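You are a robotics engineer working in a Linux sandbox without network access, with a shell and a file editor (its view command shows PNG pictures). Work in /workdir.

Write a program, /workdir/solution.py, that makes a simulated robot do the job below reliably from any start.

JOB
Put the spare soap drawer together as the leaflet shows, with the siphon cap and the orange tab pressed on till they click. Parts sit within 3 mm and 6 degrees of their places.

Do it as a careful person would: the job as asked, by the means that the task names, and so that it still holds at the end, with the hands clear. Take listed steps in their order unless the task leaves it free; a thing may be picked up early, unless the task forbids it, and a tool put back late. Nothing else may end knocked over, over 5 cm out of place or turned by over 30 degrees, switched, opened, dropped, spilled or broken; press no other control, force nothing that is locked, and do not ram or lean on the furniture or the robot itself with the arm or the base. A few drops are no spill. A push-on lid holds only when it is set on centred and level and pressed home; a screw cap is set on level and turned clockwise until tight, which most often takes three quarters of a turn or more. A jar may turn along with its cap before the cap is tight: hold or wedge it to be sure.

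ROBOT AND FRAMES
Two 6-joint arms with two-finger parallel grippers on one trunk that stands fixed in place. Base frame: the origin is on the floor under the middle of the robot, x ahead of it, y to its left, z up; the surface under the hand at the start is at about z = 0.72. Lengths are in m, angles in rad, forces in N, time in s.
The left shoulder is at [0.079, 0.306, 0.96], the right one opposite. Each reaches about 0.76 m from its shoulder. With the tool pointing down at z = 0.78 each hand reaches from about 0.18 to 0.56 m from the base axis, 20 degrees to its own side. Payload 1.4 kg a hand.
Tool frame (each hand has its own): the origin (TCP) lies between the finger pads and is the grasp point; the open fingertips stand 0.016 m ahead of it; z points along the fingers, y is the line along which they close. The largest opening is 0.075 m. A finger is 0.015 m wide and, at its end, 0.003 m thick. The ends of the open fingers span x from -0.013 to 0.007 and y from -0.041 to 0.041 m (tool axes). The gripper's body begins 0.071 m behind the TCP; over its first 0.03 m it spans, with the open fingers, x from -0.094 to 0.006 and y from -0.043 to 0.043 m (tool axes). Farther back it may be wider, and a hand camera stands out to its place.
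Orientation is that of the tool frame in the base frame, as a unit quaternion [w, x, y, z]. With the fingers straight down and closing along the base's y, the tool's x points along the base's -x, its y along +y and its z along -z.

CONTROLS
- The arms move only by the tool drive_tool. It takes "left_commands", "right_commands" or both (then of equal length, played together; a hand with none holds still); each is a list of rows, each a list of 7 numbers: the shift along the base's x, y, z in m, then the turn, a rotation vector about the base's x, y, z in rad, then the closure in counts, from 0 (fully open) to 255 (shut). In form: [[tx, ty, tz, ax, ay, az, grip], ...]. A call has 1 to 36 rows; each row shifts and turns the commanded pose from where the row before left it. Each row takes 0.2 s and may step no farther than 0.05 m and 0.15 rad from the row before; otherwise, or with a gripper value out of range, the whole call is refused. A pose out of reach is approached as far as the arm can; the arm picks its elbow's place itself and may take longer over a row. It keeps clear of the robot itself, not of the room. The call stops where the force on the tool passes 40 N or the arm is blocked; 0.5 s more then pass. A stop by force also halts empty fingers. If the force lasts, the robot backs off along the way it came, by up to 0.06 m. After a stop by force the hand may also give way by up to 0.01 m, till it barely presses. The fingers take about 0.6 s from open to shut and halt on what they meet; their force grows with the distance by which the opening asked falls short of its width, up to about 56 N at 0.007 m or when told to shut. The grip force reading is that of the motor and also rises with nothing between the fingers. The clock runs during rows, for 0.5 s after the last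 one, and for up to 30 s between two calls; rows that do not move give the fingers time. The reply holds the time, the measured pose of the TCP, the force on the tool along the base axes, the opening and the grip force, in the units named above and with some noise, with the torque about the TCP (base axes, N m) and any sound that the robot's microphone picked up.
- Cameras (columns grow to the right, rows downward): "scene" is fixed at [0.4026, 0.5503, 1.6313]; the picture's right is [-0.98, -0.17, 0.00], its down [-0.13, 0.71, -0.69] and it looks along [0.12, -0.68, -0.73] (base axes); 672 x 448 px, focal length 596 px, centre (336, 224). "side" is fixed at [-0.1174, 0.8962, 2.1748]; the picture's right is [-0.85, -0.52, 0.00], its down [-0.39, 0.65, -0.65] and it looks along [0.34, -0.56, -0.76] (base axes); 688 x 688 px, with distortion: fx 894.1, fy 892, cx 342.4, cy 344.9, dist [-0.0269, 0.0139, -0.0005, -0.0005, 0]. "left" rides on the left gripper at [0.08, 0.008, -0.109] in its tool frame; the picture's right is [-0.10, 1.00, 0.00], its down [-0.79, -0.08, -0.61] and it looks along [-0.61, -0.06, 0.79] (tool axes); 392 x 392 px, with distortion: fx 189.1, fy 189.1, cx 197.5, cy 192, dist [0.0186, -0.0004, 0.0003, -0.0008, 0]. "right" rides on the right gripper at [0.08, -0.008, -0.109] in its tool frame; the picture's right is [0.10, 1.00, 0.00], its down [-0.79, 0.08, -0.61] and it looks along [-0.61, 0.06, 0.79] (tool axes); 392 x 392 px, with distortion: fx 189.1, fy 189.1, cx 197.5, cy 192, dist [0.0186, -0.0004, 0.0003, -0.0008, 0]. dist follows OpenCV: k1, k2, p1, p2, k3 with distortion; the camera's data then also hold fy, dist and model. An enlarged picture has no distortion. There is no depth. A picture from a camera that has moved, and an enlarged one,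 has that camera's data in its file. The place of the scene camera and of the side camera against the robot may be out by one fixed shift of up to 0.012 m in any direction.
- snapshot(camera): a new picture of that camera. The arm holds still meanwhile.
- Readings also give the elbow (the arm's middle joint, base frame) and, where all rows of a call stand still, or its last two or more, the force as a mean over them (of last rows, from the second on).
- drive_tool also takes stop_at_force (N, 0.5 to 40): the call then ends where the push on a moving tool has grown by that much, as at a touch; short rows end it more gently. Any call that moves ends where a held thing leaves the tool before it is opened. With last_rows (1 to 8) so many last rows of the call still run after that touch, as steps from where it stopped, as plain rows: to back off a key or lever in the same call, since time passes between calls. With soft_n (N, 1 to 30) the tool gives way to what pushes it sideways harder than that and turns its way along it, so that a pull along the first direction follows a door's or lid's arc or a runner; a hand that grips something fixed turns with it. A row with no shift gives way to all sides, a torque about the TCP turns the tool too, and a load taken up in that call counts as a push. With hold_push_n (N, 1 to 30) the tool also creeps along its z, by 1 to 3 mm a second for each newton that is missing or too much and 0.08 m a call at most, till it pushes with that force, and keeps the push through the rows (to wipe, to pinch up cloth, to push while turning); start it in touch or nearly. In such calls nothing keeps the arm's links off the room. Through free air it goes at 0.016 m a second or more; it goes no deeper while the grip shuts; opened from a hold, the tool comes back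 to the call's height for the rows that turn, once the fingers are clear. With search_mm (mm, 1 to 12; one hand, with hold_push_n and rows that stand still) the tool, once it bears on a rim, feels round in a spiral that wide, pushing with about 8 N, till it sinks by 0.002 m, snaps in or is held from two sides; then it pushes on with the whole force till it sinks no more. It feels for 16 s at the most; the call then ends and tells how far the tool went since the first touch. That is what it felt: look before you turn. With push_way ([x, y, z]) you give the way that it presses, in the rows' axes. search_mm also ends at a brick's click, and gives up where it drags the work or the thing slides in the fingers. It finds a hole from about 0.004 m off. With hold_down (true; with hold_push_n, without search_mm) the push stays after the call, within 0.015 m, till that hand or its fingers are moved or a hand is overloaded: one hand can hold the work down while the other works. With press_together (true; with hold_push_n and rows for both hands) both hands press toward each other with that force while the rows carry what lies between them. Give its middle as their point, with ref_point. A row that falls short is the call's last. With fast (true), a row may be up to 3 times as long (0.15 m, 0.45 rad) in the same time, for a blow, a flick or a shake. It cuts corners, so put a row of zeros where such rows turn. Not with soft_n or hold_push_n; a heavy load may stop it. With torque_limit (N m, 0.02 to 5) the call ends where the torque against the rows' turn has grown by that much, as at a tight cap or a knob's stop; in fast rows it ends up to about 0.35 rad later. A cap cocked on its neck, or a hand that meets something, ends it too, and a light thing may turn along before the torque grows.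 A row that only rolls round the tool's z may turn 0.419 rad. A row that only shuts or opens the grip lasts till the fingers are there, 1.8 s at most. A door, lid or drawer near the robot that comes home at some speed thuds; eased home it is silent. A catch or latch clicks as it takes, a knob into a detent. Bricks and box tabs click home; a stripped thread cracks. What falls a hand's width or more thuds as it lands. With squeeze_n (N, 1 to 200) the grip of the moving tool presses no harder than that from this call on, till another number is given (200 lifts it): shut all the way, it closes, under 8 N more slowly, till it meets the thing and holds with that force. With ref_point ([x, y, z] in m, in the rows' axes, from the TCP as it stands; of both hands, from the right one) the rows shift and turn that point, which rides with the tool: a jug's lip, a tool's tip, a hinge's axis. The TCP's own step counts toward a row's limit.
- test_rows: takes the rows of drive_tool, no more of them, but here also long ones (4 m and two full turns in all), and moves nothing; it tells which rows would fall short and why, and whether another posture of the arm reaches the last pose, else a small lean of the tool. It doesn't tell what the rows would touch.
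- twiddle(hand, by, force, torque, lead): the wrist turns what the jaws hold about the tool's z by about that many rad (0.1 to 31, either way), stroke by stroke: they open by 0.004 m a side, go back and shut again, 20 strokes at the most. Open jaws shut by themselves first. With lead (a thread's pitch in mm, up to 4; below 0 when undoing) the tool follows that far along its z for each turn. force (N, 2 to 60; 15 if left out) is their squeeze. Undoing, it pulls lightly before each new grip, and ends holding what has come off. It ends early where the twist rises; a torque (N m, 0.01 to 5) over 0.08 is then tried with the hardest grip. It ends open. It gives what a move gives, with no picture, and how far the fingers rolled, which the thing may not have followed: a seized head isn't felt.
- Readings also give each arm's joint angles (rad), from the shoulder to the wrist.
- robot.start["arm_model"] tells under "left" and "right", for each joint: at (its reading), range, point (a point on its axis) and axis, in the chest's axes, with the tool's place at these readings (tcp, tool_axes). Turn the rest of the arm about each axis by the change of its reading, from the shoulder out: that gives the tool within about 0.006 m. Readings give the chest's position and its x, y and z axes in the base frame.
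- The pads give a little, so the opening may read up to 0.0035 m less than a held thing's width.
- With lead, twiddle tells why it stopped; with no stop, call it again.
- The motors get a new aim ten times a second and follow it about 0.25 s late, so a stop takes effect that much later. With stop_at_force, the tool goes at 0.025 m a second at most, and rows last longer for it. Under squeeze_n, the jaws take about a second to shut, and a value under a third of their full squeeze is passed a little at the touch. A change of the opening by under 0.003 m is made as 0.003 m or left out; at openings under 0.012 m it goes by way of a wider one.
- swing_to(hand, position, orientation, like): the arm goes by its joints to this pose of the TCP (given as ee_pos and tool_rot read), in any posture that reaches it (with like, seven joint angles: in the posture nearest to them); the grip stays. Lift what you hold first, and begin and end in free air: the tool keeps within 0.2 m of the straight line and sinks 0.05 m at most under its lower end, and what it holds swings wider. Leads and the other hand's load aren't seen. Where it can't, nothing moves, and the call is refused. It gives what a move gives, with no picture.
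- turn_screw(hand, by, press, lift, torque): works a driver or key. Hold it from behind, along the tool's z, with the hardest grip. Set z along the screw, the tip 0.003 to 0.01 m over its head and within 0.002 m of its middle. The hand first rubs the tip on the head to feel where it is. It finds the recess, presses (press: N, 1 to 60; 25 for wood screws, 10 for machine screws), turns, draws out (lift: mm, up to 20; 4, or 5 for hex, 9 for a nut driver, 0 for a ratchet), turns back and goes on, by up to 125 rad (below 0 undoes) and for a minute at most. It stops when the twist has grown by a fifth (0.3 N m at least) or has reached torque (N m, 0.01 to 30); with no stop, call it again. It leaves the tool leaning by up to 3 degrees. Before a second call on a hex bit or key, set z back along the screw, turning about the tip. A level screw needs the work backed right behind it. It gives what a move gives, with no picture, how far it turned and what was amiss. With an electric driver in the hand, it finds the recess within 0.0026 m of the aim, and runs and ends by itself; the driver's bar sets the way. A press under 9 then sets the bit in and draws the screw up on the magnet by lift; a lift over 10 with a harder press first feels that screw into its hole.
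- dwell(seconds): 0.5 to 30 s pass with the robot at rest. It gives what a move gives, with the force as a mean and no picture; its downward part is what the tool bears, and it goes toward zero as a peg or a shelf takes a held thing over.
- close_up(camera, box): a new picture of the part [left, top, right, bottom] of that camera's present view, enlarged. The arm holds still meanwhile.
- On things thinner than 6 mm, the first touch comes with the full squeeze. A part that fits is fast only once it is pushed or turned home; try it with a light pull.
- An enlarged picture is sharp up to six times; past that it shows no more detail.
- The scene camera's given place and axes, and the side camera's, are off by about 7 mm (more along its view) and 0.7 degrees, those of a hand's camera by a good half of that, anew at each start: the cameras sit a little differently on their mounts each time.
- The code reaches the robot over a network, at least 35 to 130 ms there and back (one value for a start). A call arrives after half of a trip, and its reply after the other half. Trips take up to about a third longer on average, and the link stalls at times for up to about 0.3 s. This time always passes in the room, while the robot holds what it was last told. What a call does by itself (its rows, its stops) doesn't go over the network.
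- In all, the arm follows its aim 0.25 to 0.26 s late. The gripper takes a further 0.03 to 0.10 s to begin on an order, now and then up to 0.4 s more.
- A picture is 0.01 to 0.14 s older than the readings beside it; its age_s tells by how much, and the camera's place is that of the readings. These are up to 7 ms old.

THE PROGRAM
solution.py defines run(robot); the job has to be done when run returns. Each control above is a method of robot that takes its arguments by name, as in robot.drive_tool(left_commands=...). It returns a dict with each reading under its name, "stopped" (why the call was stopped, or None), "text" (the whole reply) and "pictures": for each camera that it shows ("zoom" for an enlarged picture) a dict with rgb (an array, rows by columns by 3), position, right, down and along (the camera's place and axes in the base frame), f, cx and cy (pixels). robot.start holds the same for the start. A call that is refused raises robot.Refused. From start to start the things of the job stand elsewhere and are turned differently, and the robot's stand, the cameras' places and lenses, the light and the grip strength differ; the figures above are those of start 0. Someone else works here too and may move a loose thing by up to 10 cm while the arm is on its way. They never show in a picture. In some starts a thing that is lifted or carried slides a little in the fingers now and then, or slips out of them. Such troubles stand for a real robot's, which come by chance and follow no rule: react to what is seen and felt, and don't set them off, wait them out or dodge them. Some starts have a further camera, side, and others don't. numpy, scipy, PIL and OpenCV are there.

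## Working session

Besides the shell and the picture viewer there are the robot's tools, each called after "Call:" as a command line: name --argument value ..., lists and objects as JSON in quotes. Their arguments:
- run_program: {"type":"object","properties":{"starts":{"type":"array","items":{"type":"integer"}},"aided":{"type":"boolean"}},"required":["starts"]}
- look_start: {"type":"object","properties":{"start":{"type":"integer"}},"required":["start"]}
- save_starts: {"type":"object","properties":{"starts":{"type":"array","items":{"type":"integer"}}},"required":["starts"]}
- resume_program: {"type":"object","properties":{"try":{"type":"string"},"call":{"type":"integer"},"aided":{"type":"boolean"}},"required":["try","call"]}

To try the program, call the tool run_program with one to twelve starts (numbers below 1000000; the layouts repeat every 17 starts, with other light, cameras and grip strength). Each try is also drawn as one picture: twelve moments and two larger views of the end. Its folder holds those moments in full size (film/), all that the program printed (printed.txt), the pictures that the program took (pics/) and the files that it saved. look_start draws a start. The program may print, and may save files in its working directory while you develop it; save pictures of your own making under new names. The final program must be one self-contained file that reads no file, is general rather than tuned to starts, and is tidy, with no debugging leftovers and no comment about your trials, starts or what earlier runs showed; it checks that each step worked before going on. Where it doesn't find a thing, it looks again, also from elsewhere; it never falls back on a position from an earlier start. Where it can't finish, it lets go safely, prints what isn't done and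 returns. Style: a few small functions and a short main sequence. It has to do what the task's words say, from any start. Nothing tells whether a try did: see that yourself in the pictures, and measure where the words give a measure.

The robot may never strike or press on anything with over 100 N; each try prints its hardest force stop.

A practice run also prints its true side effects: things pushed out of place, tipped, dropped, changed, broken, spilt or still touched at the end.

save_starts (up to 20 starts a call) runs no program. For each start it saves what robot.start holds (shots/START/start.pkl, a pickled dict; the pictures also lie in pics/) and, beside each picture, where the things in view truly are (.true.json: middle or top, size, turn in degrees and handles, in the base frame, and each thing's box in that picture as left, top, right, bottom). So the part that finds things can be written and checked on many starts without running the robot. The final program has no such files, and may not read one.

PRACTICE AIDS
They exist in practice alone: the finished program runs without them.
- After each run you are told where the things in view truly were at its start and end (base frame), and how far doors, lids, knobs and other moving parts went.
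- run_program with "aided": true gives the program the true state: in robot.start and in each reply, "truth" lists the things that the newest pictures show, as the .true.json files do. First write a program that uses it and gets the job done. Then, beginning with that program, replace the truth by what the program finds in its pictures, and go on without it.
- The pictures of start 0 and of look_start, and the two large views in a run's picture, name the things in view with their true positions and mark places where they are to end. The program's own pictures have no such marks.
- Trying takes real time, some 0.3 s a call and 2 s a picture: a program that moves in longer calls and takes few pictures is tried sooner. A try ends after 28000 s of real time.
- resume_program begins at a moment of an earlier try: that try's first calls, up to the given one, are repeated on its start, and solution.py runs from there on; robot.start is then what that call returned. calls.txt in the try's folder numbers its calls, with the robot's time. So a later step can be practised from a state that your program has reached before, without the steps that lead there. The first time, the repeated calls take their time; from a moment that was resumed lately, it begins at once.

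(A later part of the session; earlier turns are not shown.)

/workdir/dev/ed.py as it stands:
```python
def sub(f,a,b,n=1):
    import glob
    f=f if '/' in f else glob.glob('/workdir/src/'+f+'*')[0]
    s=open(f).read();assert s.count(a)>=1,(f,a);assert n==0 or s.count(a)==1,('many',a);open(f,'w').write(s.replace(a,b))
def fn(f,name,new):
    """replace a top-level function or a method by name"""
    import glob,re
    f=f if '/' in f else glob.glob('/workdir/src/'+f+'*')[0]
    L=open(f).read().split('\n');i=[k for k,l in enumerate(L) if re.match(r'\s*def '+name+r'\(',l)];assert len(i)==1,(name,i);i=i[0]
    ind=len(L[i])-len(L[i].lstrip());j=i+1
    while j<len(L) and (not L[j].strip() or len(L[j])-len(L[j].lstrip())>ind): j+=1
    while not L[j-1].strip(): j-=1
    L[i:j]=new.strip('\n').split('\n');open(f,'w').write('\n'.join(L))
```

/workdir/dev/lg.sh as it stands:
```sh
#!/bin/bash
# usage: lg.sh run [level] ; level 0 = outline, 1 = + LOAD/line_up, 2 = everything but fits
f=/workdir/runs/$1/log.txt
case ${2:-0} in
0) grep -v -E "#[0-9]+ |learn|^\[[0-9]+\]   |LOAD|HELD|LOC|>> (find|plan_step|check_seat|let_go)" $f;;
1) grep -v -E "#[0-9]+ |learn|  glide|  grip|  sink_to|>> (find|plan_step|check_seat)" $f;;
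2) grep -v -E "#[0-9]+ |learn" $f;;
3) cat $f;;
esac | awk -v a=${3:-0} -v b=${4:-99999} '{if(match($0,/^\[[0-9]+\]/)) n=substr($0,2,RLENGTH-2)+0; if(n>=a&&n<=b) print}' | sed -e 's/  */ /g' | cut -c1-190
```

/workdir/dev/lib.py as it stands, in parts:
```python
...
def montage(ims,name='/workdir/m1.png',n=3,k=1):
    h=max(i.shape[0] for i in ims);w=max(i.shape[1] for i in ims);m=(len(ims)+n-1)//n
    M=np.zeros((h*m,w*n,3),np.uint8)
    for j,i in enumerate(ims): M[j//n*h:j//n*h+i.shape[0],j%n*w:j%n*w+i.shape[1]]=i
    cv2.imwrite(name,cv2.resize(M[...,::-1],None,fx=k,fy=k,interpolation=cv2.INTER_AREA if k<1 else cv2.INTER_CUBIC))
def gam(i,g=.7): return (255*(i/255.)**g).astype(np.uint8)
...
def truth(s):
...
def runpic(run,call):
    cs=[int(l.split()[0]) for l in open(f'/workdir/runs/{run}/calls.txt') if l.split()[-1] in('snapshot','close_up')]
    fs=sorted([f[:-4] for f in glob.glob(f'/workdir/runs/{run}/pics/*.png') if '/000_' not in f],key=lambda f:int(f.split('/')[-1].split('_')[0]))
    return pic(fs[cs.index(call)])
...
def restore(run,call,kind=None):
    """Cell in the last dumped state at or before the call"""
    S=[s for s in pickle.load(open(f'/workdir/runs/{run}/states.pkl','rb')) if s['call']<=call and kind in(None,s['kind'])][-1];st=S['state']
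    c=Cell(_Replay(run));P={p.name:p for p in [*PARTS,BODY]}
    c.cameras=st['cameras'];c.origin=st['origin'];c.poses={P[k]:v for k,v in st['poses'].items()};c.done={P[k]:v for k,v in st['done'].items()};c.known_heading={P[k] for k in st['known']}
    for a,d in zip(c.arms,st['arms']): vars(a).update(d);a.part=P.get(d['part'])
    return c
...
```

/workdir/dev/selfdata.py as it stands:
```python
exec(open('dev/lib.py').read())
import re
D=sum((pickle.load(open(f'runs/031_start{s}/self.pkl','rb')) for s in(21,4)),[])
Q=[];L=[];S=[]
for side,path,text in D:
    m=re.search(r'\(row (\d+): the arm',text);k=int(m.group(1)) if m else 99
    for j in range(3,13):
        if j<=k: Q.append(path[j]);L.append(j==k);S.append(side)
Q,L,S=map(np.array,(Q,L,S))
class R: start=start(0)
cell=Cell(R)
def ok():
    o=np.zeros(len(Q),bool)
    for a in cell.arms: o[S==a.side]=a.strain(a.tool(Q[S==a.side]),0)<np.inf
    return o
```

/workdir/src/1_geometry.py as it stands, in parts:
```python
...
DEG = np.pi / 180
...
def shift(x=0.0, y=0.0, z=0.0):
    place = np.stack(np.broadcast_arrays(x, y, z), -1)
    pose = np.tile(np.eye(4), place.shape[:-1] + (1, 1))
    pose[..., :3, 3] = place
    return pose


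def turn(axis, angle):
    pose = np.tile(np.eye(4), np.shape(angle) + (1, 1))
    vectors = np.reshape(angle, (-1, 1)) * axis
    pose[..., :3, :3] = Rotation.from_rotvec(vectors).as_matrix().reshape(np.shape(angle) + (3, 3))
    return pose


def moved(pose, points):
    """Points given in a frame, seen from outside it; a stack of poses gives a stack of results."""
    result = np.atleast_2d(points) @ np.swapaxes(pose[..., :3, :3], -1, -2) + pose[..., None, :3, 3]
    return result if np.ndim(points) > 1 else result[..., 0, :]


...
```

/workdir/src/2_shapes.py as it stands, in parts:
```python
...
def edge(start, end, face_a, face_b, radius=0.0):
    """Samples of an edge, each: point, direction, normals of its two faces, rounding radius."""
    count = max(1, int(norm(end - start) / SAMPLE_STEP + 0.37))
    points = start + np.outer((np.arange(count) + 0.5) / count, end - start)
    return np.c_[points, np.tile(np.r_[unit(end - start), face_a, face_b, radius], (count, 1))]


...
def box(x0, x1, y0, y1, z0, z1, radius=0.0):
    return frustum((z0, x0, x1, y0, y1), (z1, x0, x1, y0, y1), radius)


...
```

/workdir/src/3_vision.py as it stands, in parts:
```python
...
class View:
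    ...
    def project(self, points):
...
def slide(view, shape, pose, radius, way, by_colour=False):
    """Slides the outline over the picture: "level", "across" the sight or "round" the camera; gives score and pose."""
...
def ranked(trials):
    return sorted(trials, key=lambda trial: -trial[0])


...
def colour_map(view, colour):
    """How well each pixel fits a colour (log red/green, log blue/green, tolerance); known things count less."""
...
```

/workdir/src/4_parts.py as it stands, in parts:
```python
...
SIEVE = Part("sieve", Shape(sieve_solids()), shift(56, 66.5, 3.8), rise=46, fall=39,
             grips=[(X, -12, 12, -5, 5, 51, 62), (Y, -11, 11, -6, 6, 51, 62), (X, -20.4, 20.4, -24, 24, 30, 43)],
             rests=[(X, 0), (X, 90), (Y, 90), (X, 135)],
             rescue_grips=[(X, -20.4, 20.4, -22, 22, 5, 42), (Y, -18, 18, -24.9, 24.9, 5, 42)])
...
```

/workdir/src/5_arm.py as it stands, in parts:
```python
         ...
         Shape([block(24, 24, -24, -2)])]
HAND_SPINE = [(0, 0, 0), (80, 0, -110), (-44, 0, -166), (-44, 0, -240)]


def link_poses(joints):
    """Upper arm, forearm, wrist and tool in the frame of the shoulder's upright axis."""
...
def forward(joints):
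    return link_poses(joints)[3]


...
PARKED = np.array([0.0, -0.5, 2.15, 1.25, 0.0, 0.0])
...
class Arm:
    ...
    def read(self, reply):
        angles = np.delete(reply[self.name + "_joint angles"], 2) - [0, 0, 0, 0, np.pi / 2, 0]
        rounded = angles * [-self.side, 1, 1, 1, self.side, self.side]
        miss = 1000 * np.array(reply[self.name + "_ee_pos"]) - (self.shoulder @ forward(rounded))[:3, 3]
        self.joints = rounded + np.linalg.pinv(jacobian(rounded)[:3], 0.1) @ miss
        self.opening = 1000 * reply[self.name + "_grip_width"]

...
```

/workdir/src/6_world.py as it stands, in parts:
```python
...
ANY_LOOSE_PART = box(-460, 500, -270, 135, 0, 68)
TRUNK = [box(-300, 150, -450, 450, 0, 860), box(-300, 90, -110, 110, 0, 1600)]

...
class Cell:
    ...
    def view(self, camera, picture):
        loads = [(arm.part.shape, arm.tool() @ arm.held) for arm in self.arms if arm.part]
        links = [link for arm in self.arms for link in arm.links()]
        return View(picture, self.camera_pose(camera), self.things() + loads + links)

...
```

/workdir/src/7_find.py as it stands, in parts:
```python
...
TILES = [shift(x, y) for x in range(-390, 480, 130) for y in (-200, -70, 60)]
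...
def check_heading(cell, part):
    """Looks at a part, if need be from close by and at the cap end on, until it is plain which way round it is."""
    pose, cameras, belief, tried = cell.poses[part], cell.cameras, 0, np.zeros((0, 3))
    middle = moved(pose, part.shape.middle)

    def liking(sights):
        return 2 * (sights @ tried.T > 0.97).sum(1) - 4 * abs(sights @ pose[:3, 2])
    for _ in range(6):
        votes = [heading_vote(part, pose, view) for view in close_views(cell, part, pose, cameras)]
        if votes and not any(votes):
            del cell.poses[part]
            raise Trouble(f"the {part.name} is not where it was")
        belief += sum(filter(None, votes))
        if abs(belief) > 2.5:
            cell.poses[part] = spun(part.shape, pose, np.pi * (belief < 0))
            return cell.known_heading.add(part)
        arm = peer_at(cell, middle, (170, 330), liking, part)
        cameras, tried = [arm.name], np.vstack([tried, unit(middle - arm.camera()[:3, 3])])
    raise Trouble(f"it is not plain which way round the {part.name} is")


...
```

View /workdir/m1.png

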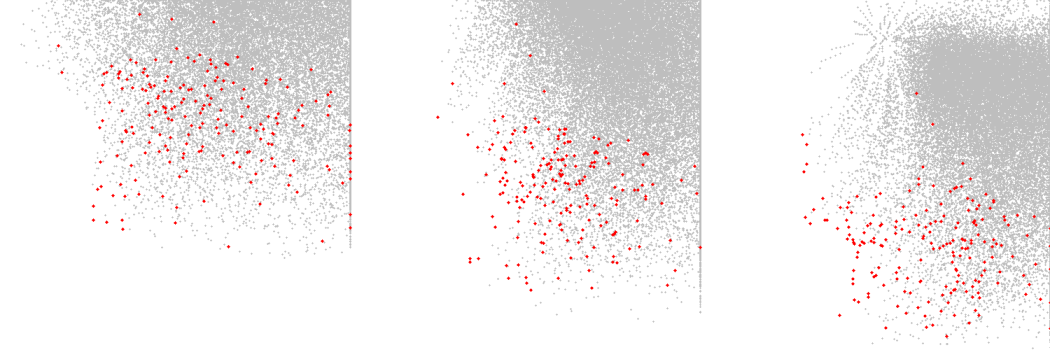

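```bash
cd /workdir && python3 - <<'P'
exec(open('dev/selfdata.py').read())
o=ok();B=L&o;sh=shift(60,300*S,960);lp=[sh@p for p in link_poses(Q)]
pts={'w4':lp[2][:,:3,3],'w5':moved(lp[3],[-44,0,-166]),'body':moved(lp[3],[-44,0,-80]),'tcp':lp[3][:,:3,3],'cam':moved(lp[3],[80,0,-110]),'fore':moved(lp[1],[245,0,0]),'w4b':moved(lp[2],[-38,0,-74]),'heel':moved(lp[3],[-95,0,-70])}
for k,p in pts.items(): print(k,'bad x',np.percentile(p[B,0],[0,10,50,90,97,100]),'good',np.percentile(p[o&~L&(p[:,2]<900),0],[0,.1,.5,1,3]))
im=np.full((500,1500,3),255,np.uint8)
def sc(k,x,y,xr,yr):
    for m,c,r in((~L&o,(190,190,190),1),(B,(0,0,255),2)):
        for a,b in zip(x[m],y[m]): cv2.circle(im,(int(500*k+500*np.clip((a-xr[0])/(xr[1]-xr[0]),0,1)),int(500-500*(b-yr[0])/(yr[1]-yr[0]))),r,c,-1)
for j,k in enumerate(('cam','w4b','body')): sc(j,pts[k][:,0],pts[k][:,2],(100,350),(720,1120))
cv2.imwrite('m1.png',cv2.resize(im,None,fx=.7,fy=.7,interpolation=cv2.INTER_AREA))
P
```

```text
w4 bad x [145.8  180.17 223.4  270.88 305.3  342.24] good [159.68 162.02 172.13 181.35 193.55]
w5 bad x [169.18 192.81 229.55 269.48 285.56 307.49] good [183.91 186.21 190.29 200.9  211.65]
body bad x [179.54 209.02 250.33 296.63 305.35 311.28] good [186.11 193.29 215.78 225.83 240.79]
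tcp bad x [180.85 222.11 258.23 305.49 313.58 389.1 ] good [189.99 212.77 221.59 226.52 239.96]
cam bad x [150.4  164.97 184.28 299.99 325.25 346.51] good [150.23 152.01 159.77 166.75 184.78]
fore bad x [102.98 131.25 174.97 226.24 248.08 291.97] good [137.36 139.52 149.32 160.99 166.37]
w4b bad x [136.31 164.58 203.64 236.31 254.81 276.42] good [158.83 163.15 174.46 178.4  192.67]
heel bad x [143.18 186.84 279.3  343.41 352.58 359.26] good [137.25 156.17 175.57 188.48 216.02]
```

View /workdir/m1.png

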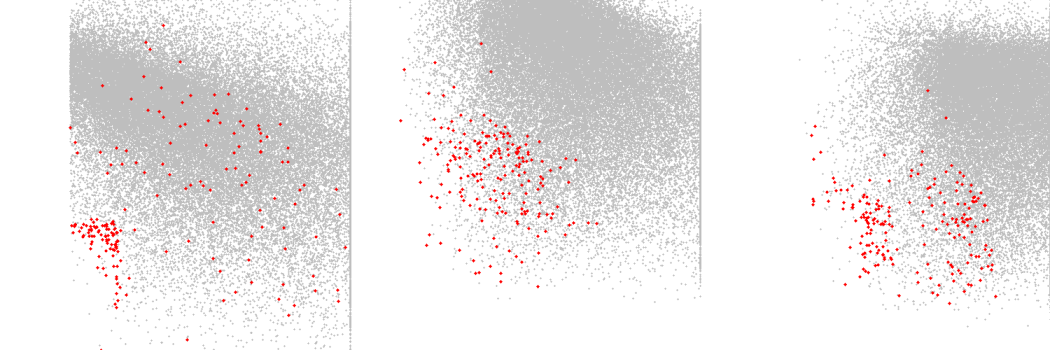

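```bash
cd /workdir && python3 - <<'P'
exec(open('dev/selfdata.py').read())
o=ok();B=L&o;sh=shift(60,300*S,960);lp=[sh@p for p in link_poses(Q)]
cam=moved(lp[3],[80,0,-110]);R1=B&~((cam[:,0]<200)&(cam[:,2]<872));print(R1.sum())
G=o&~L
def d(p,X0=165,Z0=835): return np.hypot((p[:,0]-X0).clip(0),(p[:,2]-Z0).clip(0))
best=[]
for it in range(4):
    res=[]
    for li,grid in((3,[(x,y,z) for x in range(-100,41,14) for y in(0,) for z in range(-250,20,15)]),(2,[(x,0,z) for x in range(-60,100,15) for z in range(-120,30,15)]),(1,[(x,0,z) for x in range(180,300,20) for z in range(-20,100,20)])):
        for p in grid:
            v=d(moved(lp[li],p));t=np.sort(v[G])[12];res.append(((v[R1]<t).sum(),li,p,t))
    res.sort(key=lambda r:-r[0]);print(res[:4]);_,li,p,t=res[0];R1&=d(moved(lp[li],p))>=t
print(R1.sum());print(np.c_[S[R1],Q[R1],lp[3][R1,:3,3]][:25])
for q in([0.35,0.05,2.9,-0.55,.04,.06],):
    T=shift(60,300,960)@forward(np.array(q));print(moved(T,HAND_SPINE),moved(T,[-95,0,-70]))
P
```

```text
97
[(np.int64(17), 3, (-16, 0, -40), np.float64(62.06498175311245)), (np.int64(15), 3, (-16, 0, -55), np.float64(61.68541257447234)), (np.int64(12), 3, (-16, 0, -70), np.float64(61.80409366094)), (np.int64(12), 3, (-2, 0, -55), np.float64(61.92341646199094))]
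[(np.int64(9), 2, (60, 0, -120), np.float64(50.952288715449555)), (np.int64(9), 2, (60, 0, -105), np.float64(59.019580973804864)), (np.int64(9), 2, (60, 0, -90), np.float64(68.24552173080477)), (np.int64(9), 2, (75, 0, -75), np.float64(79.39597075780867))]
[(np.int64(4), 3, (-100, 0, -115), np.float64(26.901964601456974)), (np.int64(3), 3, (-72, 0, -100), np.float64(40.62111096928494)), (np.int64(3), 3, (-58, 0, -100), np.float64(46.42154454173624)), (np.int64(3), 3, (-44, 0, -85), np.float64(54.31005057390024))]
[(np.int64(3), 2, (-15, 0, -15), np.float64(46.760835904852584)), (np.int64(3), 2, (0, 0, -15), np.float64(58.610196297099264)), (np.int64(3), 2, (0, 0, 0), np.float64(59.76852083605309)), (np.int64(3), 2, (15, 0, -30), np.float64(68.83769567109488))]
64
[[  -1.      0.72    0.48    2.55   -0.26    0.65    1.39  245.96  -48.42  738.76]
 [   1.     -0.82   -0.15    2.65    0.53    0.13   -1.38  239.91  200.34  828.6 ]
 [  -1.     -0.82    0.54    2.23    1.01    0.55   -1.03  259.36 -339.68  835.39]
 [   1.      0.11    0.15    2.64    0.57   -0.54    1.78  239.6   196.73  819.6 ]
 [  -1.     -0.57    0.39    2.46    0.93    0.55   -1.12  221.95 -260.62  841.64]
 [  -1.      0.89    0.38    2.27    0.36    0.35    1.51  247.93  -45.    774.18]
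 [  -1.      0.4     0.57    2.87   -0.88    0.91    1.96  270.33  -95.19  764.66]
 [  -1.     -0.79   -0.25    2.58    0.6     0.45   -0.26  244.56 -368.31  868.28]
 [   1.     -0.64    0.37    2.37    1.      0.57   -1.27  253.8   311.82  853.79]
 [   1.      0.39   -0.23    2.84    0.45   -0.57    1.64  251.19  242.56  846.75]
 [  -1.     -0.6     0.13    2.69    0.44    0.6    -1.56  271.6  -287.08  823.43]
 [   1.     -0.01   -0.08    2.92    0.05   -0.64   -1.7   251.88  233.61  782.84]
 [  -1.     -0.46    0.03    2.71    0.2    -0.72   -1.79  236.1  -473.13  802.04]
 [   1.     -0.8     0.68    2.14    1.46    0.61   -0.57  229.93  288.84  902.86]
 [   1.     -0.75    0.21    2.89   -0.35    0.06   -0.9   246.67  188.55  746.92]
 [   1.     -0.7     0.29    2.78   -0.61   -0.73   -1.02  230.86   46.71  784.29]
 [   1.      0.06    0.43    2.48    0.96   -0.97    1.25  215.69  147.6   885.76]
 [   1.     -0.45   -0.38    2.64    1.25    0.88   -1.33  206.7   401.15  962.18]
 [   1.     -0.91    0.59    2.1     0.86    0.13   -1.68  257.88  150.56  768.75]
 [  -1.      0.76    0.2     2.46    0.67   -0.36    1.45  270.97 -237.48  820.56]
 [   1.     -0.41    0.71    2.39    0.91    0.85   -1.22  244.79  384.66  830.59]
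 [   1.     -0.51    0.46    2.59   -0.05   -0.78   -1.65  237.81  101.53  736.77]
 [   1.      0.33   -0.14    2.86    0.13    0.24   -1.78  231.31  445.65  808.37]
 [  -1.      0.83   -0.05    2.81   -0.22    0.1     1.45  274.64 -105.53  815.51]
 [   1.      0.5     0.26    2.68    0.34   -0.4     1.48  251.23  283.75  779.27]]
[[310.99 395.89 787.74]
 [189.21 341.65 814.7 ]
 [237.48 364.8  939.79]
 [191.58 344.89 994.31]] [331.16 406.34 903.53]
```

```bash
cd /workdir && python3 - <<'P'
exec(open('dev/selfdata.py').read())
o=ok();B=L&o;sh=shift(60,300*S,960);lp=[sh@p for p in link_poses(Q)]
cam=moved(lp[3],[80,0,-110]);R1=B&~((cam[:,0]<200)&(cam[:,2]<872));print(R1.sum())
G=o&~L&(lp[3][:,0,3]<380)
def d(p,X0=165,Z0=835): return np.hypot((p[...,0]-X0).clip(0),(p[...,2]-Z0).clip(0))
TG=lp[3][G]
for it in range(3):
    res=[]
    for x in range(-110,41,15):
        for y in(0,30,60,90):
            for z in range(-200,20,15):
                p=[(x,y,z),(x,-y,z)];t=np.sort(d(moved(TG,p)).min(1))[12];res.append((int((d(moved(lp[3][R1],p)).min(1)<t).sum()),p[0],round(t)))
    res.sort(key=lambda r:-r[0]);print(res[:4]);_,(x,y,z),t=res[0];R1&=d(moved(lp[3],[(x,y,z),(x,-y,z)])).min(1)>=t
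print(R1.sum())
for pts in([(0,0,0),(80,0,-110),(-44,0,-166),(-44,0,-240)],[(0,0,0),(80,0,-110),(-44,0,-166),(-44,0,-240),(-44,50,-60),(-44,-50,-60)],[(0,0,0),(80,0,-110),(-44,0,-166),(-44,0,-240)]+[(x,y,-60) for x in(0,-88) for y in(-55,55)]):
    v=d(moved(lp[3],pts)).min(1);print(len(pts),[(t,int((B&(v>t)).sum()),int((G&(v<t)).sum())) for t in(30,35,40,45,50,60,70)])
P
```

```text
97
[(26, (-20, 30, -35), 36), (22, (-65, 60, -35), 0), (21, (-20, 30, -50), 37), (21, (-5, 30, -35), 37)]
[(11, (-110, 30, -95), 6), (11, (-95, 30, -80), 11), (10, (-65, 30, -80), 26), (10, (-65, 60, -35), 0)]
[(9, (-65, 60, -35), 0), (5, (-65, 30, -80), 26), (5, (-65, 60, -95), 2), (5, (-65, 60, -80), 2)]
61
4 [(30, 106, 97), (35, 97, 179), (40, 93, 276), (45, 93, 383), (50, 93, 518), (60, 79, 910), (70, 61, 1445)]
6 [(30, 57, 175), (35, 44, 293), (40, 31, 427), (45, 27, 587), (50, 23, 788), (60, 16, 1319), (70, 8, 1979)]
8 [(30, 28, 330), (35, 16, 490), (40, 10, 695), (45, 9, 901), (50, 9, 1173), (60, 7, 1834), (70, 5, 2631)]
```

```bash
cd /workdir && cat > /tmp/e4.py <<'P'
exec(open('dev/ed.py').read())
sub('5','HAND_SPINE = [(0, 0, 0), (80, 0, -110), (-44, 0, -166), (-44, 0, -240)]','''HAND_SPINE = [(0, 0, 0), (80, 0, -110), (-44, 0, -166), (-44, 0, -240)]
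HAND_FLANKS = [(x, y, -60) for x in (0, -88) for y in (-55, 55)]''')
fn('5','strain','''
    def keeps_off_robot(self, poses):
        """Whether the hand would stay clear of the trunk, of the parked other arm and of the stand's edge."""
        hand = moved(self.shoulder @ inv(self.base) @ poses, HAND_SPINE + HAND_FLANKS)
        spine = hand[..., :len(HAND_SPINE), None, :2]
        apart = (norm(spine - [(0, 0), (200, -300 * self.side)], axis=-1) > [230, 215]) & (spine[..., 0] > 150)
        return apart.all((-1, -2)) & (norm((hand[..., ::2] - [165, 835]).clip(0), axis=-1) > 42).all(-1)

    def strain(self, poses, least=0.06):
        """A cost that grows towards the joints' limits; infinite just before them and near the robot itself."""
        leeway = self.leeway(poses)
        able = leeway.min(-1) > least
        able[able] = self.keeps_off_robot(poses[able])
        return np.where(able, (0.45 - leeway).clip(0) ** 2 @ [8, 8, 14, 8, 8, 8], np.inf)
''')
sub('6','TRUNK = [box(-300, 150, -450, 450, 0, 860)','TRUNK = [box(-300, 175, -450, 450, 0, 850)')
P
python3 /tmp/e4.py; dev/lg.sh 030_start29 3 216 231; dev/lg.sh 030_start29 1 32 155
```

```text
[216] #159 check_seat fit sieve 0.75 333 [ 0.5 0.3 0.1 0.1 -0.1 -0.4]
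[216] #160 check_seat fit sieve 0.76 333 [ 0.2 0.4 0.1 0.1 -0.1 -0.4]
[216] << check_seat sieve MISFIT [ 0.1 0.4 0.1 -0. 0. -0.4]
[216] ADV cup t=986
[217] #161 has_left fit body 0.80 1186 [ 0.1 0. 0.3 -0.1 0.1 0. ]
[217] #162 has_left fit cap 0.95 68 [-0.5 0.3 -0.8 0. -0. -0. ]
[217] #163 has_left fit cup 0.85 281 [0.2 0.1 0.3 0.2 0.2 0.3]
[217] #164 has_left fit tab 0.69 112 [ 0.1 -0.2 0.2 0. 0.1 0.2]
[217] #165 has_left fit panel 0.84 343 [ 0.1 -0.2 0. -0.2 -0. -0. ]
[217] >> check_heading cup
[218] #166 examine search cup 0.84 279 [ 0.4 0. -0.2 0. -0. 5.9]
[218] #167 examine search cup 0.84 279 [ 0.4 0. -0.2 0. -0. 5.9]
Trying again: the cup is not where it was.
[218] ADV cup t=989
[219] #168 has_left fit body 0.79 1186 [ 0.1 0. 0.3 -0.1 0.1 0. ]
[219] #169 has_left fit cap 0.95 68 [-0.5 0.3 -0.8 0. -0. -0. ]
[219] #170 has_left fit tab 0.70 112 [ 0.1 -0.2 0.2 0. 0.1 0.2]
[219] #171 has_left fit panel 0.84 343 [ 0.1 -0.2 0.1 -0.1 -0. -0. ]
[219] >> find cup
[222] #172 examine search cup 0.87 390 [ 1.6 -0.7 -1.2 0.1 -0.1 3.7]
[222] #173 examine search cup 0.87 390 [ 1.6 -0.7 -1.2 0.1 -0.1 3.7]
[222] << find cup [183.04 -14.08 26.8 ] err [ 1.5 -0.56 -1.2 ] -0.0
[222] >> check_heading cup
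[223] #174 examine search cup 0.86 390 [ 0. 0. -0. -0. -0. 5.9]
[223] #175 examine search cup 0.86 390 [ 0. 0. -0. -0. -0. 5.9]
Trying again: the cup is not where it was.
[223] ADV cup t=1003
[224] #176 has_left fit body 0.80 1187 [ 0.4 0. 0.6 -0.1 -0.2 0. ]
[224] #177 has_left fit grid 0.70 379 [-0.2 -0.1 -0.3 0. 0.1 0.1]
[224] #178 has_left fit cap 0.95 68 [-0.5 0.4 -0.8 0. -0. -0. ]
[224] #179 has_left fit tab 0.69 112 [ 0.1 -0.2 0.2 0. 0.1 0.2]
[224] #180 has_left fit panel 0.85 343 [ 0.1 -0.2 0.1 -0.2 -0.1 -0. ]
[224] >> find cup
[226] #181 examine search cup 0.86 390 [ 1.6 -0.7 -1.2 0.1 -0.1 3.7]
[226] #182 examine search cup 0.86 390 [ 1.6 -0.7 -1.2 0.1 -0.1 3.7]
[226] << find cup [183.08 -14.08 26.78] err [ 1.53 -0.56 -1.22] -0.0
[226] >> check_heading cup
[227] #183 examine search cup 0.86 390 [ 0. 0. -0. -0. -0. 5.9]
[227] #184 examine search cup 0.86 390 [ 0. 0. -0. -0. -0. 5.9]
Trying again: the cup is not where it was.
[227] ADV cup t=1011
[228] #185 has_left fit body 0.80 1187 [ 0.4 0. 0.6 -0.1 -0.2 0. ]
[228] #186 has_left fit grid 0.69 379 [-0.2 -0.1 -0.3 0. 0.1 0.2]
[228] #187 has_left fit cap 0.95 68 [-0.5 0.3 -0.8 0. -0. -0. ]
[228] #188 has_left fit tab 0.68 112 [ 0.1 -0.2 0.2 0. 0.1 0.2]
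[228] #189 has_left fit panel 0.85 343 [ 0.1 -0.2 0.1 -0.2 -0.1 -0. ]
[228] >> find cup
[230] #190 examine search cup 0.86 390 [ 1.7 -0.7 -1.2 0.1 -0.1 3.7]
[230] #191 examine search cup 0.86 390 [ 1.7 -0.7 -1.2 0.1 -0.1 3.7]
[230] << find cup [183.09 -14.08 26.77] err [ 1.55 -0.56 -1.23] 180.0
[230] >> check_heading cup
[231] #192 examine search cup 0.86 390 [ 0. 0. -0. -0. -0. 5.9]
[231] #193 examine search cup 0.86 390 [ 0. 0. -0. -0. -0. 5.9]
Stopped: the cup is not where it was. Not done: cup, cap, grid, tab, panel
real 1020 s, cpu 113, 231 calls
[32] ADV gate t=160
[36] << find grid [348.41 -40.08 10.9 ] err [ 0.09 1.21 -0.1 ] 180.4
[38] << find gate [-220.86 -169.63 31.05] err [-0.68 0.08 1.05] 0.0
[40] << find cap [ 69.57 -190.92 8.87] err [-0.49 1.01 0.87] 254.8
[42] << find cup [183.02 -14.1 26.81] err [ 2.53 0.37 -1.19] -0.0
[44] << find tab [ -27.46 -236.68 3.79] err [ 1.92 -0.9 -1.21] 0.3
[46] << find panel [-315.26 -20.44 35.77] err [-1.75 0.18 1.77] -0.5
[48] << find sieve [-321.47 -203.51 29.53] err [ 1.62 -0.14 -1.47] 180.4
[48] << plan_step left tilt 33 w 12.0 cost 1.4 None q [-0.2 0.19 2.6 -0.25 0.11 0.2 ]
[48] >> take
[60] HELD f35 0.85 0.85 [ 1.9 -0.1 -1.2 -0. 1.4 0. ] open 11.4
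[60] >> seat left
[63] HELD f36 0.68/0.92/0.92 0.92 [ 1.1 0. 1.5 -0.1 -2.6 -0. ] open 11.4
[65] LOC f42 0.74/0.74/0.74 0.74 [ 1.1 -1.3 1. 0.1 0.1 -0.1 -0. 0. 0. 0.1 -0. -0. ]
[65] LOAD gate vs entry [ 2.3 0.6 29.3 0.3 -2.5 -0. ]
[78] line_up calls 12 miss 0.53 h 2.5 q [-0.3 1.06 0.8 1.01 -0.56 -1.17]
[79] HELD f43 0.92 0.92 [-0.1 -0. 0.1 0.1 -0.1 -0. ] open 11.4
[81] LOC f49 0.70/0.70/0.70 0.70 [-0.9 0.8 0.1 -0. -0. 0.1 0. 0. -0.1 -0. 0. 0.1]
[81] LOAD gate vs entry [ 1.8 1.4 3. 0.4 -0.4 -0.1]
[84] line_up calls 3 miss 0.64 h 3.0 q [-0.3 1.05 0.81 1.02 -0.55 -1.17]
[85] HELD f50 0.92 0.92 [ 0. -0. 0. 0.1 -0.1 -0. ] open 11.4
[87] LOC f56 0.75/0.75/0.75 0.75 [ 0.6 -0.6 0.5 0.1 -0. 0. 0.1 0.1 -0.1 0. 0. 0. ]
[87] LOAD gate vs entry [-0. -0.3 2.4 0. -0.1 -0.1]
[88] line_up calls 1 miss 0.46 h 1.1 q [-0.3 1.05 0.81 1.01 -0.55 -1.17]
[89] HELD f57 0.69/0.59/0.92 0.92 [ 1.3 -0.1 2.5 -0.1 -2.6 -0. ] open 11.4
[91] LOC f63 0.74/0.74/0.74 0.74 [ 0.3 -0.3 -0.2 0.1 0. -0. 0. 0. 0. 0. 0. 0.1]
[91] LOAD gate vs entry [ 2.4 -0.4 -1.8 0.2 -2.8 -0.2]
[100] line_up calls 8 miss 0.82 h 0.5 q [-0.32 1.09 0.73 1.08 -0.51 -1.16]
[101] HELD f64 0.64/0.77/0.78 0.87 [ 1.8 -0. 3.8 0.1 -2.3 -0.1] open 11.0
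[103] LOC f70 0.75/0.75/0.75 0.75 [-0.9 -0. 0.4 -0. -0. 0.1 0. 0. 0. -0.1 0.1 -0. ]
[103] LOAD gate vs entry [ 3.3 -0.6 -3.8 -0.1 -2.4 0. ]
[115] line_up calls 11 miss 0.94 h 6.5 q [-0.33 1.1 0.65 1.14 -0.47 -1.16]
[116] HELD f71 0.92 0.92 [-0.1 -0.1 1. -0.1 3.6 0.2] open 11.0
[118] LOC f77 0.74/0.74/0.74 0.74 [ 0.3 -0.5 -0.3 0. -0. -0. -0. 0. 0. -0. -0. -0.1]
[118] LOAD gate vs entry [-1.8 2.5 6.2 1.1 3. -0.3]
[123] line_up calls 5 miss 0.87 h 3.7 q [-0.31 1.07 0.74 1.08 -0.53 -1.17]
[124] HELD f78 0.92 0.92 [-0.1 -0.1 0.1 0.1 -0. 0. ] open 11.0
[126] LOC f84 0.74/0.74/0.74 0.74 [-0.1 1. -0.3 -0.1 0. -0. 0. 0.1 -0.1 -0.2 0. -0.2]
[126] LOAD gate vs entry [ 1.2 1.7 4. 0.4 -0.3 -0.1]
[128] HELD f85 0.92 0.92 [-0.8 -0.1 1.4 0.1 -1.4 -0.1] open 11.0
[130] LOC f91 0.74/0.74/0.74 0.74 [-0. -0.2 0.5 0.1 -0. 0. 0.3 0.1 -0.4 -0.1 0.2 0. ]
[130] LOAD gate vs entry [ 2.8 -0.4 -10.6 -0.7 -1.2 -0.2]
[131] >> let_go left
[136] << check_seat gate MISFIT [ 1.9 -0.5 -1.4 -0.9 -0.3 -0.1]
[136] ADV gate t=644
[137] >> press gate
[143] LOC f108 0.73/0.73/0.73 0.73 [ 0.7 -0. -0.5 0.1 0. -0.1 0.8 0.6 -0.8 0.3 0. -0.4]
[146] line_up calls 3 miss 0.99 h 3.3 q [-0.39 1.1 0.81 0.87 -0.03 0.06]
[151] bear calls 2 4 moved [-0.1 0.5 1.2 0.2 0.1 -0.5]
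[155] << check_seat gate MISFIT [ 0.6 -0.6 -0.3 -0.6 -0.3 -0.3]
[155] ADV sieve t=733
```

```bash
cd /workdir && python3 - <<'P'
exec(open('dev/ed.py').read())
sub('7','if votes and not any(votes):','if set(votes) == {None}:')
P
dev/lg.sh 030_start18 3 35 95 | grep -v -E "examine_tumbled fit" | grep -E "find|sieve" | cut -c1-90 | head -60; cat dev/show.py
```

```text
[36] >> find grid
[39] << find grid [ 383.5 -176.95 11.17] err [-0.7 -1.8 0.17] 179.7
[39] >> find gate
[41] << find gate [-219.47 -170.11 30.17] err [-0.69 1.47 0.17] -0.3
[41] >> find cap
[43] << find cap [ 16.5 -241.6 4.11] err [-1.52 -0.11 0.11] 233.8
[43] >> find cup
[45] << find cup [ 113.9 -173.7 26.12] err [ 1.5 -1.24 -1.88] 180.0
[45] >> find tab
[47] << find tab [ 291.9 -205.27 6.64] err [ 0.5 -2.1 -0.36] 179.5
[47] >> find panel
[52] << find panel [-112.37 -195.88 35.73] err [-2.77 1.32 1.73] -0.5
[52] >> find sieve
[54] #40 examine search sieve 0.51 276 [-0.7 3.2 0.7 0.1 -0.1 1.8]
[54] #41 examine search sieve 0.47 276 [13.7 -4.3 0.3 0.1 0.4 1.6]
[55] #42 examine search sieve 0.46 280 [ 17.8 -10.4 -0.2 0.1 -0.3 7.8]
[55] #43 examine search sieve 0.47 278 [ 18.4 -10.8 -0.3 -0.4 -0.7 7.5]
[56] #44 examine search sieve 0.48 280 [-19.3 0.2 -0.5 0.2 -0.1 0.2]
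[56] #45 examine search sieve 0.48 280 [ 18.1 -13.1 -2.6 -0.2 -0.6 0.2]
[57] #46 examine search sieve 0.52 286 [ 2.7 0. 0.1 -0.1 0.1 5.9]
[57] #47 examine search sieve 0.50 279 [12.7 -4. -0.4 0.1 0.1 5.8]
[58] #48 examine search sieve 0.52 228 [-5.7 5.8 -0.3 0.1 -0. -0.3]
[58] #49 examine search sieve 0.53 251 [-16.8 -5.9 0.4 -0.1 -0.2 0.3]
[58] #50 examine search sieve 0.57 230 [12.8 -0.7 -1.4 0.4 0.7 0.2]
[58] #51 examine search sieve 0.54 251 [ -4.3 -12.5 -0. 0. 0. 0.4]
[59] #52 examine search sieve 0.56 228 [-24. 6.2 -0.5 -0.8 -0.3 -21.6]
[59] #53 examine search sieve 0.51 265 [-18.2 -4.9 0.6 0. 0.5 -10.7]
[59] #54 examine search sieve 0.44 321 [ 10.9 -7.5 0.7 -0.5 0.2 -15.4]
[59] #55 examine search sieve 0.48 265 [-10.1 -7.8 0.4 0.2 -0.3 -11.3]
[60] #56 examine search sieve 0.43 242 [ 2.2 3.6 0. -0.6 1.2 -0.2]
[60] #57 examine search sieve 0.38 295 [ 0. -7.5 -0.3 0.8 0.9 -2.9]
[60] #58 examine search sieve 0.42 252 [12.8 -6.5 0.3 7.2 4.1 9.1]
[60] #59 examine search sieve 0.37 294 [ 11.9 -10.8 -0.1 0.3 -0.1 -1.4]
[61] #60 examine search sieve 0.46 170 [ 3.5 5.1 -0.1 -5.6 2.4 5.1]
[61] #61 examine search sieve 0.44 162 [ 0.3 -2.6 -0.6 -5.4 1.2 4.7]
[61] #62 examine search sieve 0.47 195 [ 7.8 2.5 0.2 -7.8 2.6 3.2]
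[61] #63 examine search sieve 0.47 183 [15. -8.9 -0. -7.8 2.3 3. ]
[62] #64 examine search sieve 0.52 284 [ 5.6 5.5 -0. -0. 0.3 8.9]
[62] #65 examine search sieve 0.49 190 [ 0.6 -2.7 -0.3 -0.9 -0.1 7.9]
[62] #66 examine search sieve 0.49 284 [-1.8 7.8 -0.1 0.2 0.6 8.6]
[62] #67 examine search sieve 0.53 190 [13.9 -7.3 -0.7 -0.2 0.4 9.3]
[63] #68 examine search sieve 0.42 323 [24. -1.3 -0.8 -0. 0.2 12. ]
[63] #69 examine search sieve 0.44 243 [ 8.1 -18. -2.8 -0.4 -0.5 18.6]
[63] #70 examine search sieve 0.47 321 [18. -3.9 2.1 0.3 0.1 -3.2]
[63] #71 examine search sieve 0.42 236 [-28.1 -2.5 -0. -0.2 -0.2 11.2]
[64] #96 examine_tumbled refine sieve 0.56 198 [ 1.7 -0.6 -1.1 -0.2 0.1 -0. ]
[65] #121 examine_tumbled refine sieve 0.51 256 [ 0.7 -1.3 0.7 -0.9 2.8 0.6]
[66] #146 examine_tumbled refine sieve 0.59 245 [-5.4 1.8 3.4 0.1 -0.2 -0.2]
Trying again: the sieve is not to be found.
[93] >> find sieve
import sys,cv2,numpy as np,glob
d='/workdir/runs/'+sys.argv[1];k=1;W=1600;ns=[]
for a in sys.argv[2:]:
    if a.startswith('k='): k=float(a[2:])
    else: ns.append(a)
ims=[cv2.imread('%s/f%03d.jpg'%(d,int(n))) if n.isdigit() else cv2.imread(glob.glob(d+'/'+n)[0]) for n in ns]
ims=[cv2.resize(i,None,fx=k,fy=k,interpolation=cv2.INTER_AREA if k<1 else cv2.INTER_CUBIC) for i in ims]
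W=max(W,max(i.shape[1] for i in ims));rows=[[]]
for i in ims:
    if sum(j.shape[1] for j in rows[-1])+i.shape[1]>W: rows.append([])
    rows[-1].append(i)
R=[np.hstack([np.pad(i,((0,max(j.shape[0] for j in r)-i.shape[0]),(0,0),(0,0))) for i in r]) for r in rows];W=max(r.shape[1] for r in R)
cv2.imwrite('/workdir/m1.png',np.vstack([np.pad(r,((0,0),(0,W-r.shape[1]),(0,0))) for r in R]))
```

```bash
cd /workdir && sed -n 66,95p runs/030_start18/calls.txt | awk '{printf "%s %s; ",$1,$NF}'; python3 - <<'P'
exec(open('dev/lib.py').read())
run='030_start18';cs=[int(l.split()[0]) for l in open(f'runs/{run}/calls.txt') if l.split()[-1]=='snapshot'];cs=[c for c in cs if 52<c<94];print(cs)
ims=[gam(runpic(run,c)['rgb']) for c in cs];ims[0]=cv2.resize(ims[0],None,fx=392/672,fy=392/672)
montage(ims,n=5,k=.75)
P
```

```text
66 close_up; 67 drive_tool; 68 snapshot; 69 drive_tool; 70 drive_tool; 71 snapshot; 72 drive_tool; 73 drive_tool; 74 snapshot; 75 drive_tool; 76 drive_tool; 77 snapshot; 78 drive_tool; 79 drive_tool; 80 snapshot; 81 drive_tool; 82 drive_tool; 83 snapshot; 84 drive_tool; 85 drive_tool; 86 snapshot; 87 drive_tool; 88 drive_tool; 89 snapshot; 90 drive_tool; 91 drive_tool; 92 snapshot; 93 snapshot; 94 drive_tool; 95 snapshot; [53, 68, 71, 74, 77, 80, 83, 86, 89, 92, 93]
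```

View /workdir/m1.png

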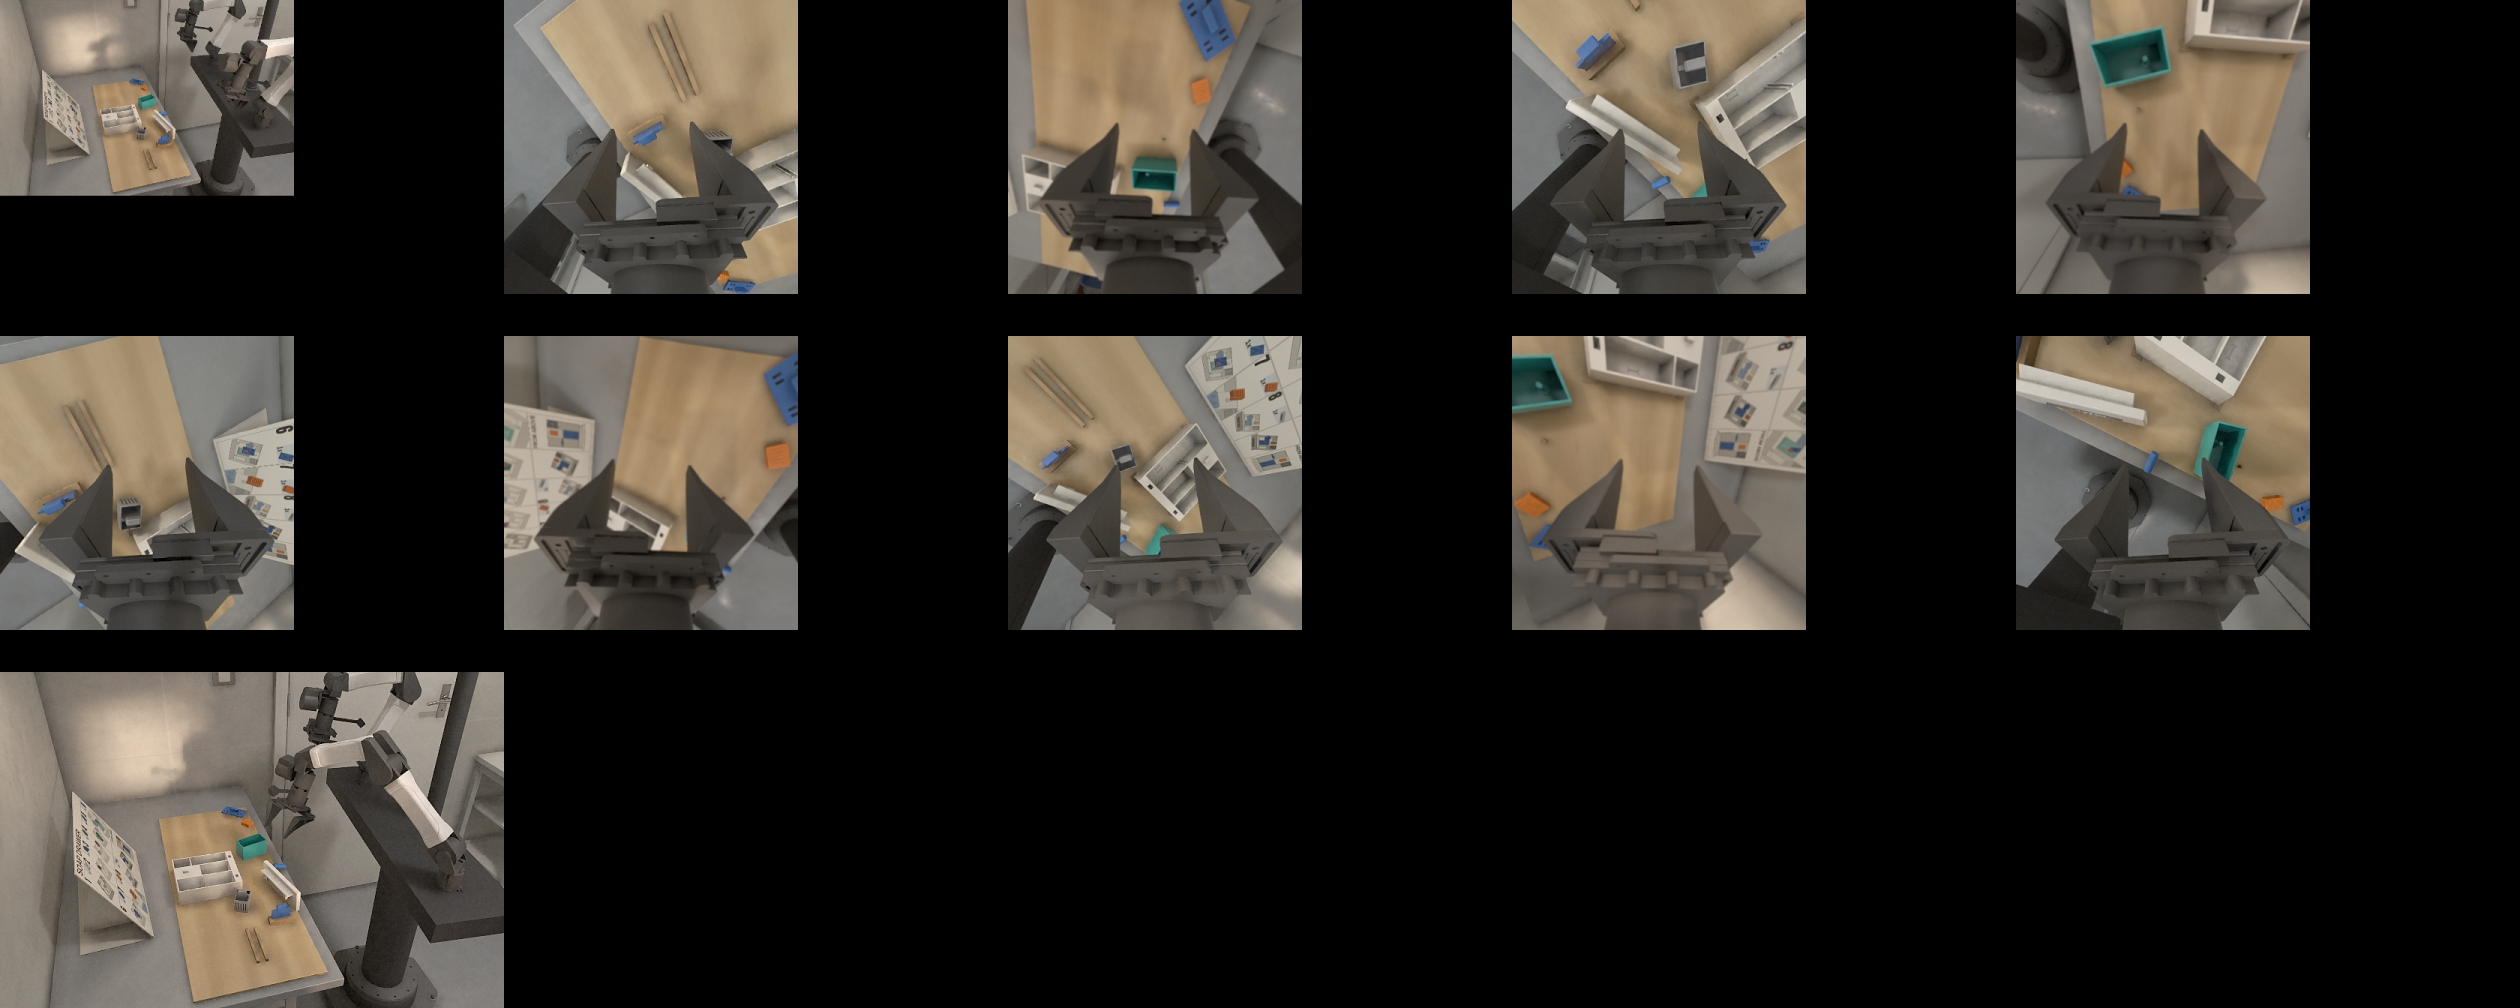

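```bash
cd /workdir && python3 - <<'P'
exec(open('dev/lib.py').read())
run='030_start18';c=restore(run,93,'adv');B,P,_=truth(1)
for a in c.arms: a.joints=PARKED
v=c.view('scene',runpic(run,53));T=P['sieve'];print(T[:3,3])
for a in(-10,-5,0,5,10): s,p=slide(v,SIEVE.shape,T@turn(Z,a*DEG),5,'level',True);print(a,round(s,3),round(slide(v,SIEVE.shape,T@turn(Z,a*DEG),5,'level')[0],3))
hs=turn(Z,np.arange(0,np.pi,12/SIEVE.shape.size))
tr=ranked([slide(v,SIEVE.shape,t@l,70,'level',True) for t in TILES for l in hs@SIEVE.rests[0]])
seen=[]
for s,p in tr:
    if all(norm(p[:3,3]-q)>15 for q in seen): seen.append(p[:3,3]);print(round(s,3),p[:3,3])
    if len(seen)>9: break
cm=colour_map(v,'plain');u=v.project(moved(T,SIEVE.shape.middle))[0].astype(int);print(np.log(v.image[u[1]-5:u[1]+5,u[0]-5:u[0]+5].reshape(-1,3)/v.image[u[1]-5:u[1]+5,u[0]-5:u[0]+5].reshape(-1,3)[:,1:2]).mean(0))
montage([gam(v.picture['rgb'])[130:,180:480],np.repeat((cm*255).astype(np.uint8)[130:,180:480,None],3,2)],n=2,k=1.5)
P
```

```text
[-135.34  -80.08    0.  ]
-10 0.241 0.424
-5 0.275 0.45
0 0.282 0.472
5 0.289 0.459
10 0.263 0.429
0.334 [ 191.85 -291.85    0.  ]
0.318 [ 153.72 -268.8     0.  ]
0.308 [ 213.44 -287.45    0.  ]
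0.303 [-208.27 -261.18    0.  ]
0.298 [-132.85  -80.47    0.  ]
0.28 [ 238.6  -258.86    0.  ]
0.278 [-424.16 -261.87    0.  ]
0.274 [-382.41 -266.1     0.  ]
0.273 [-482.82 -220.35    0.  ]
0.259 [ 113.16 -260.56    0.  ]
[ 0.1   0.   -0.09]
```

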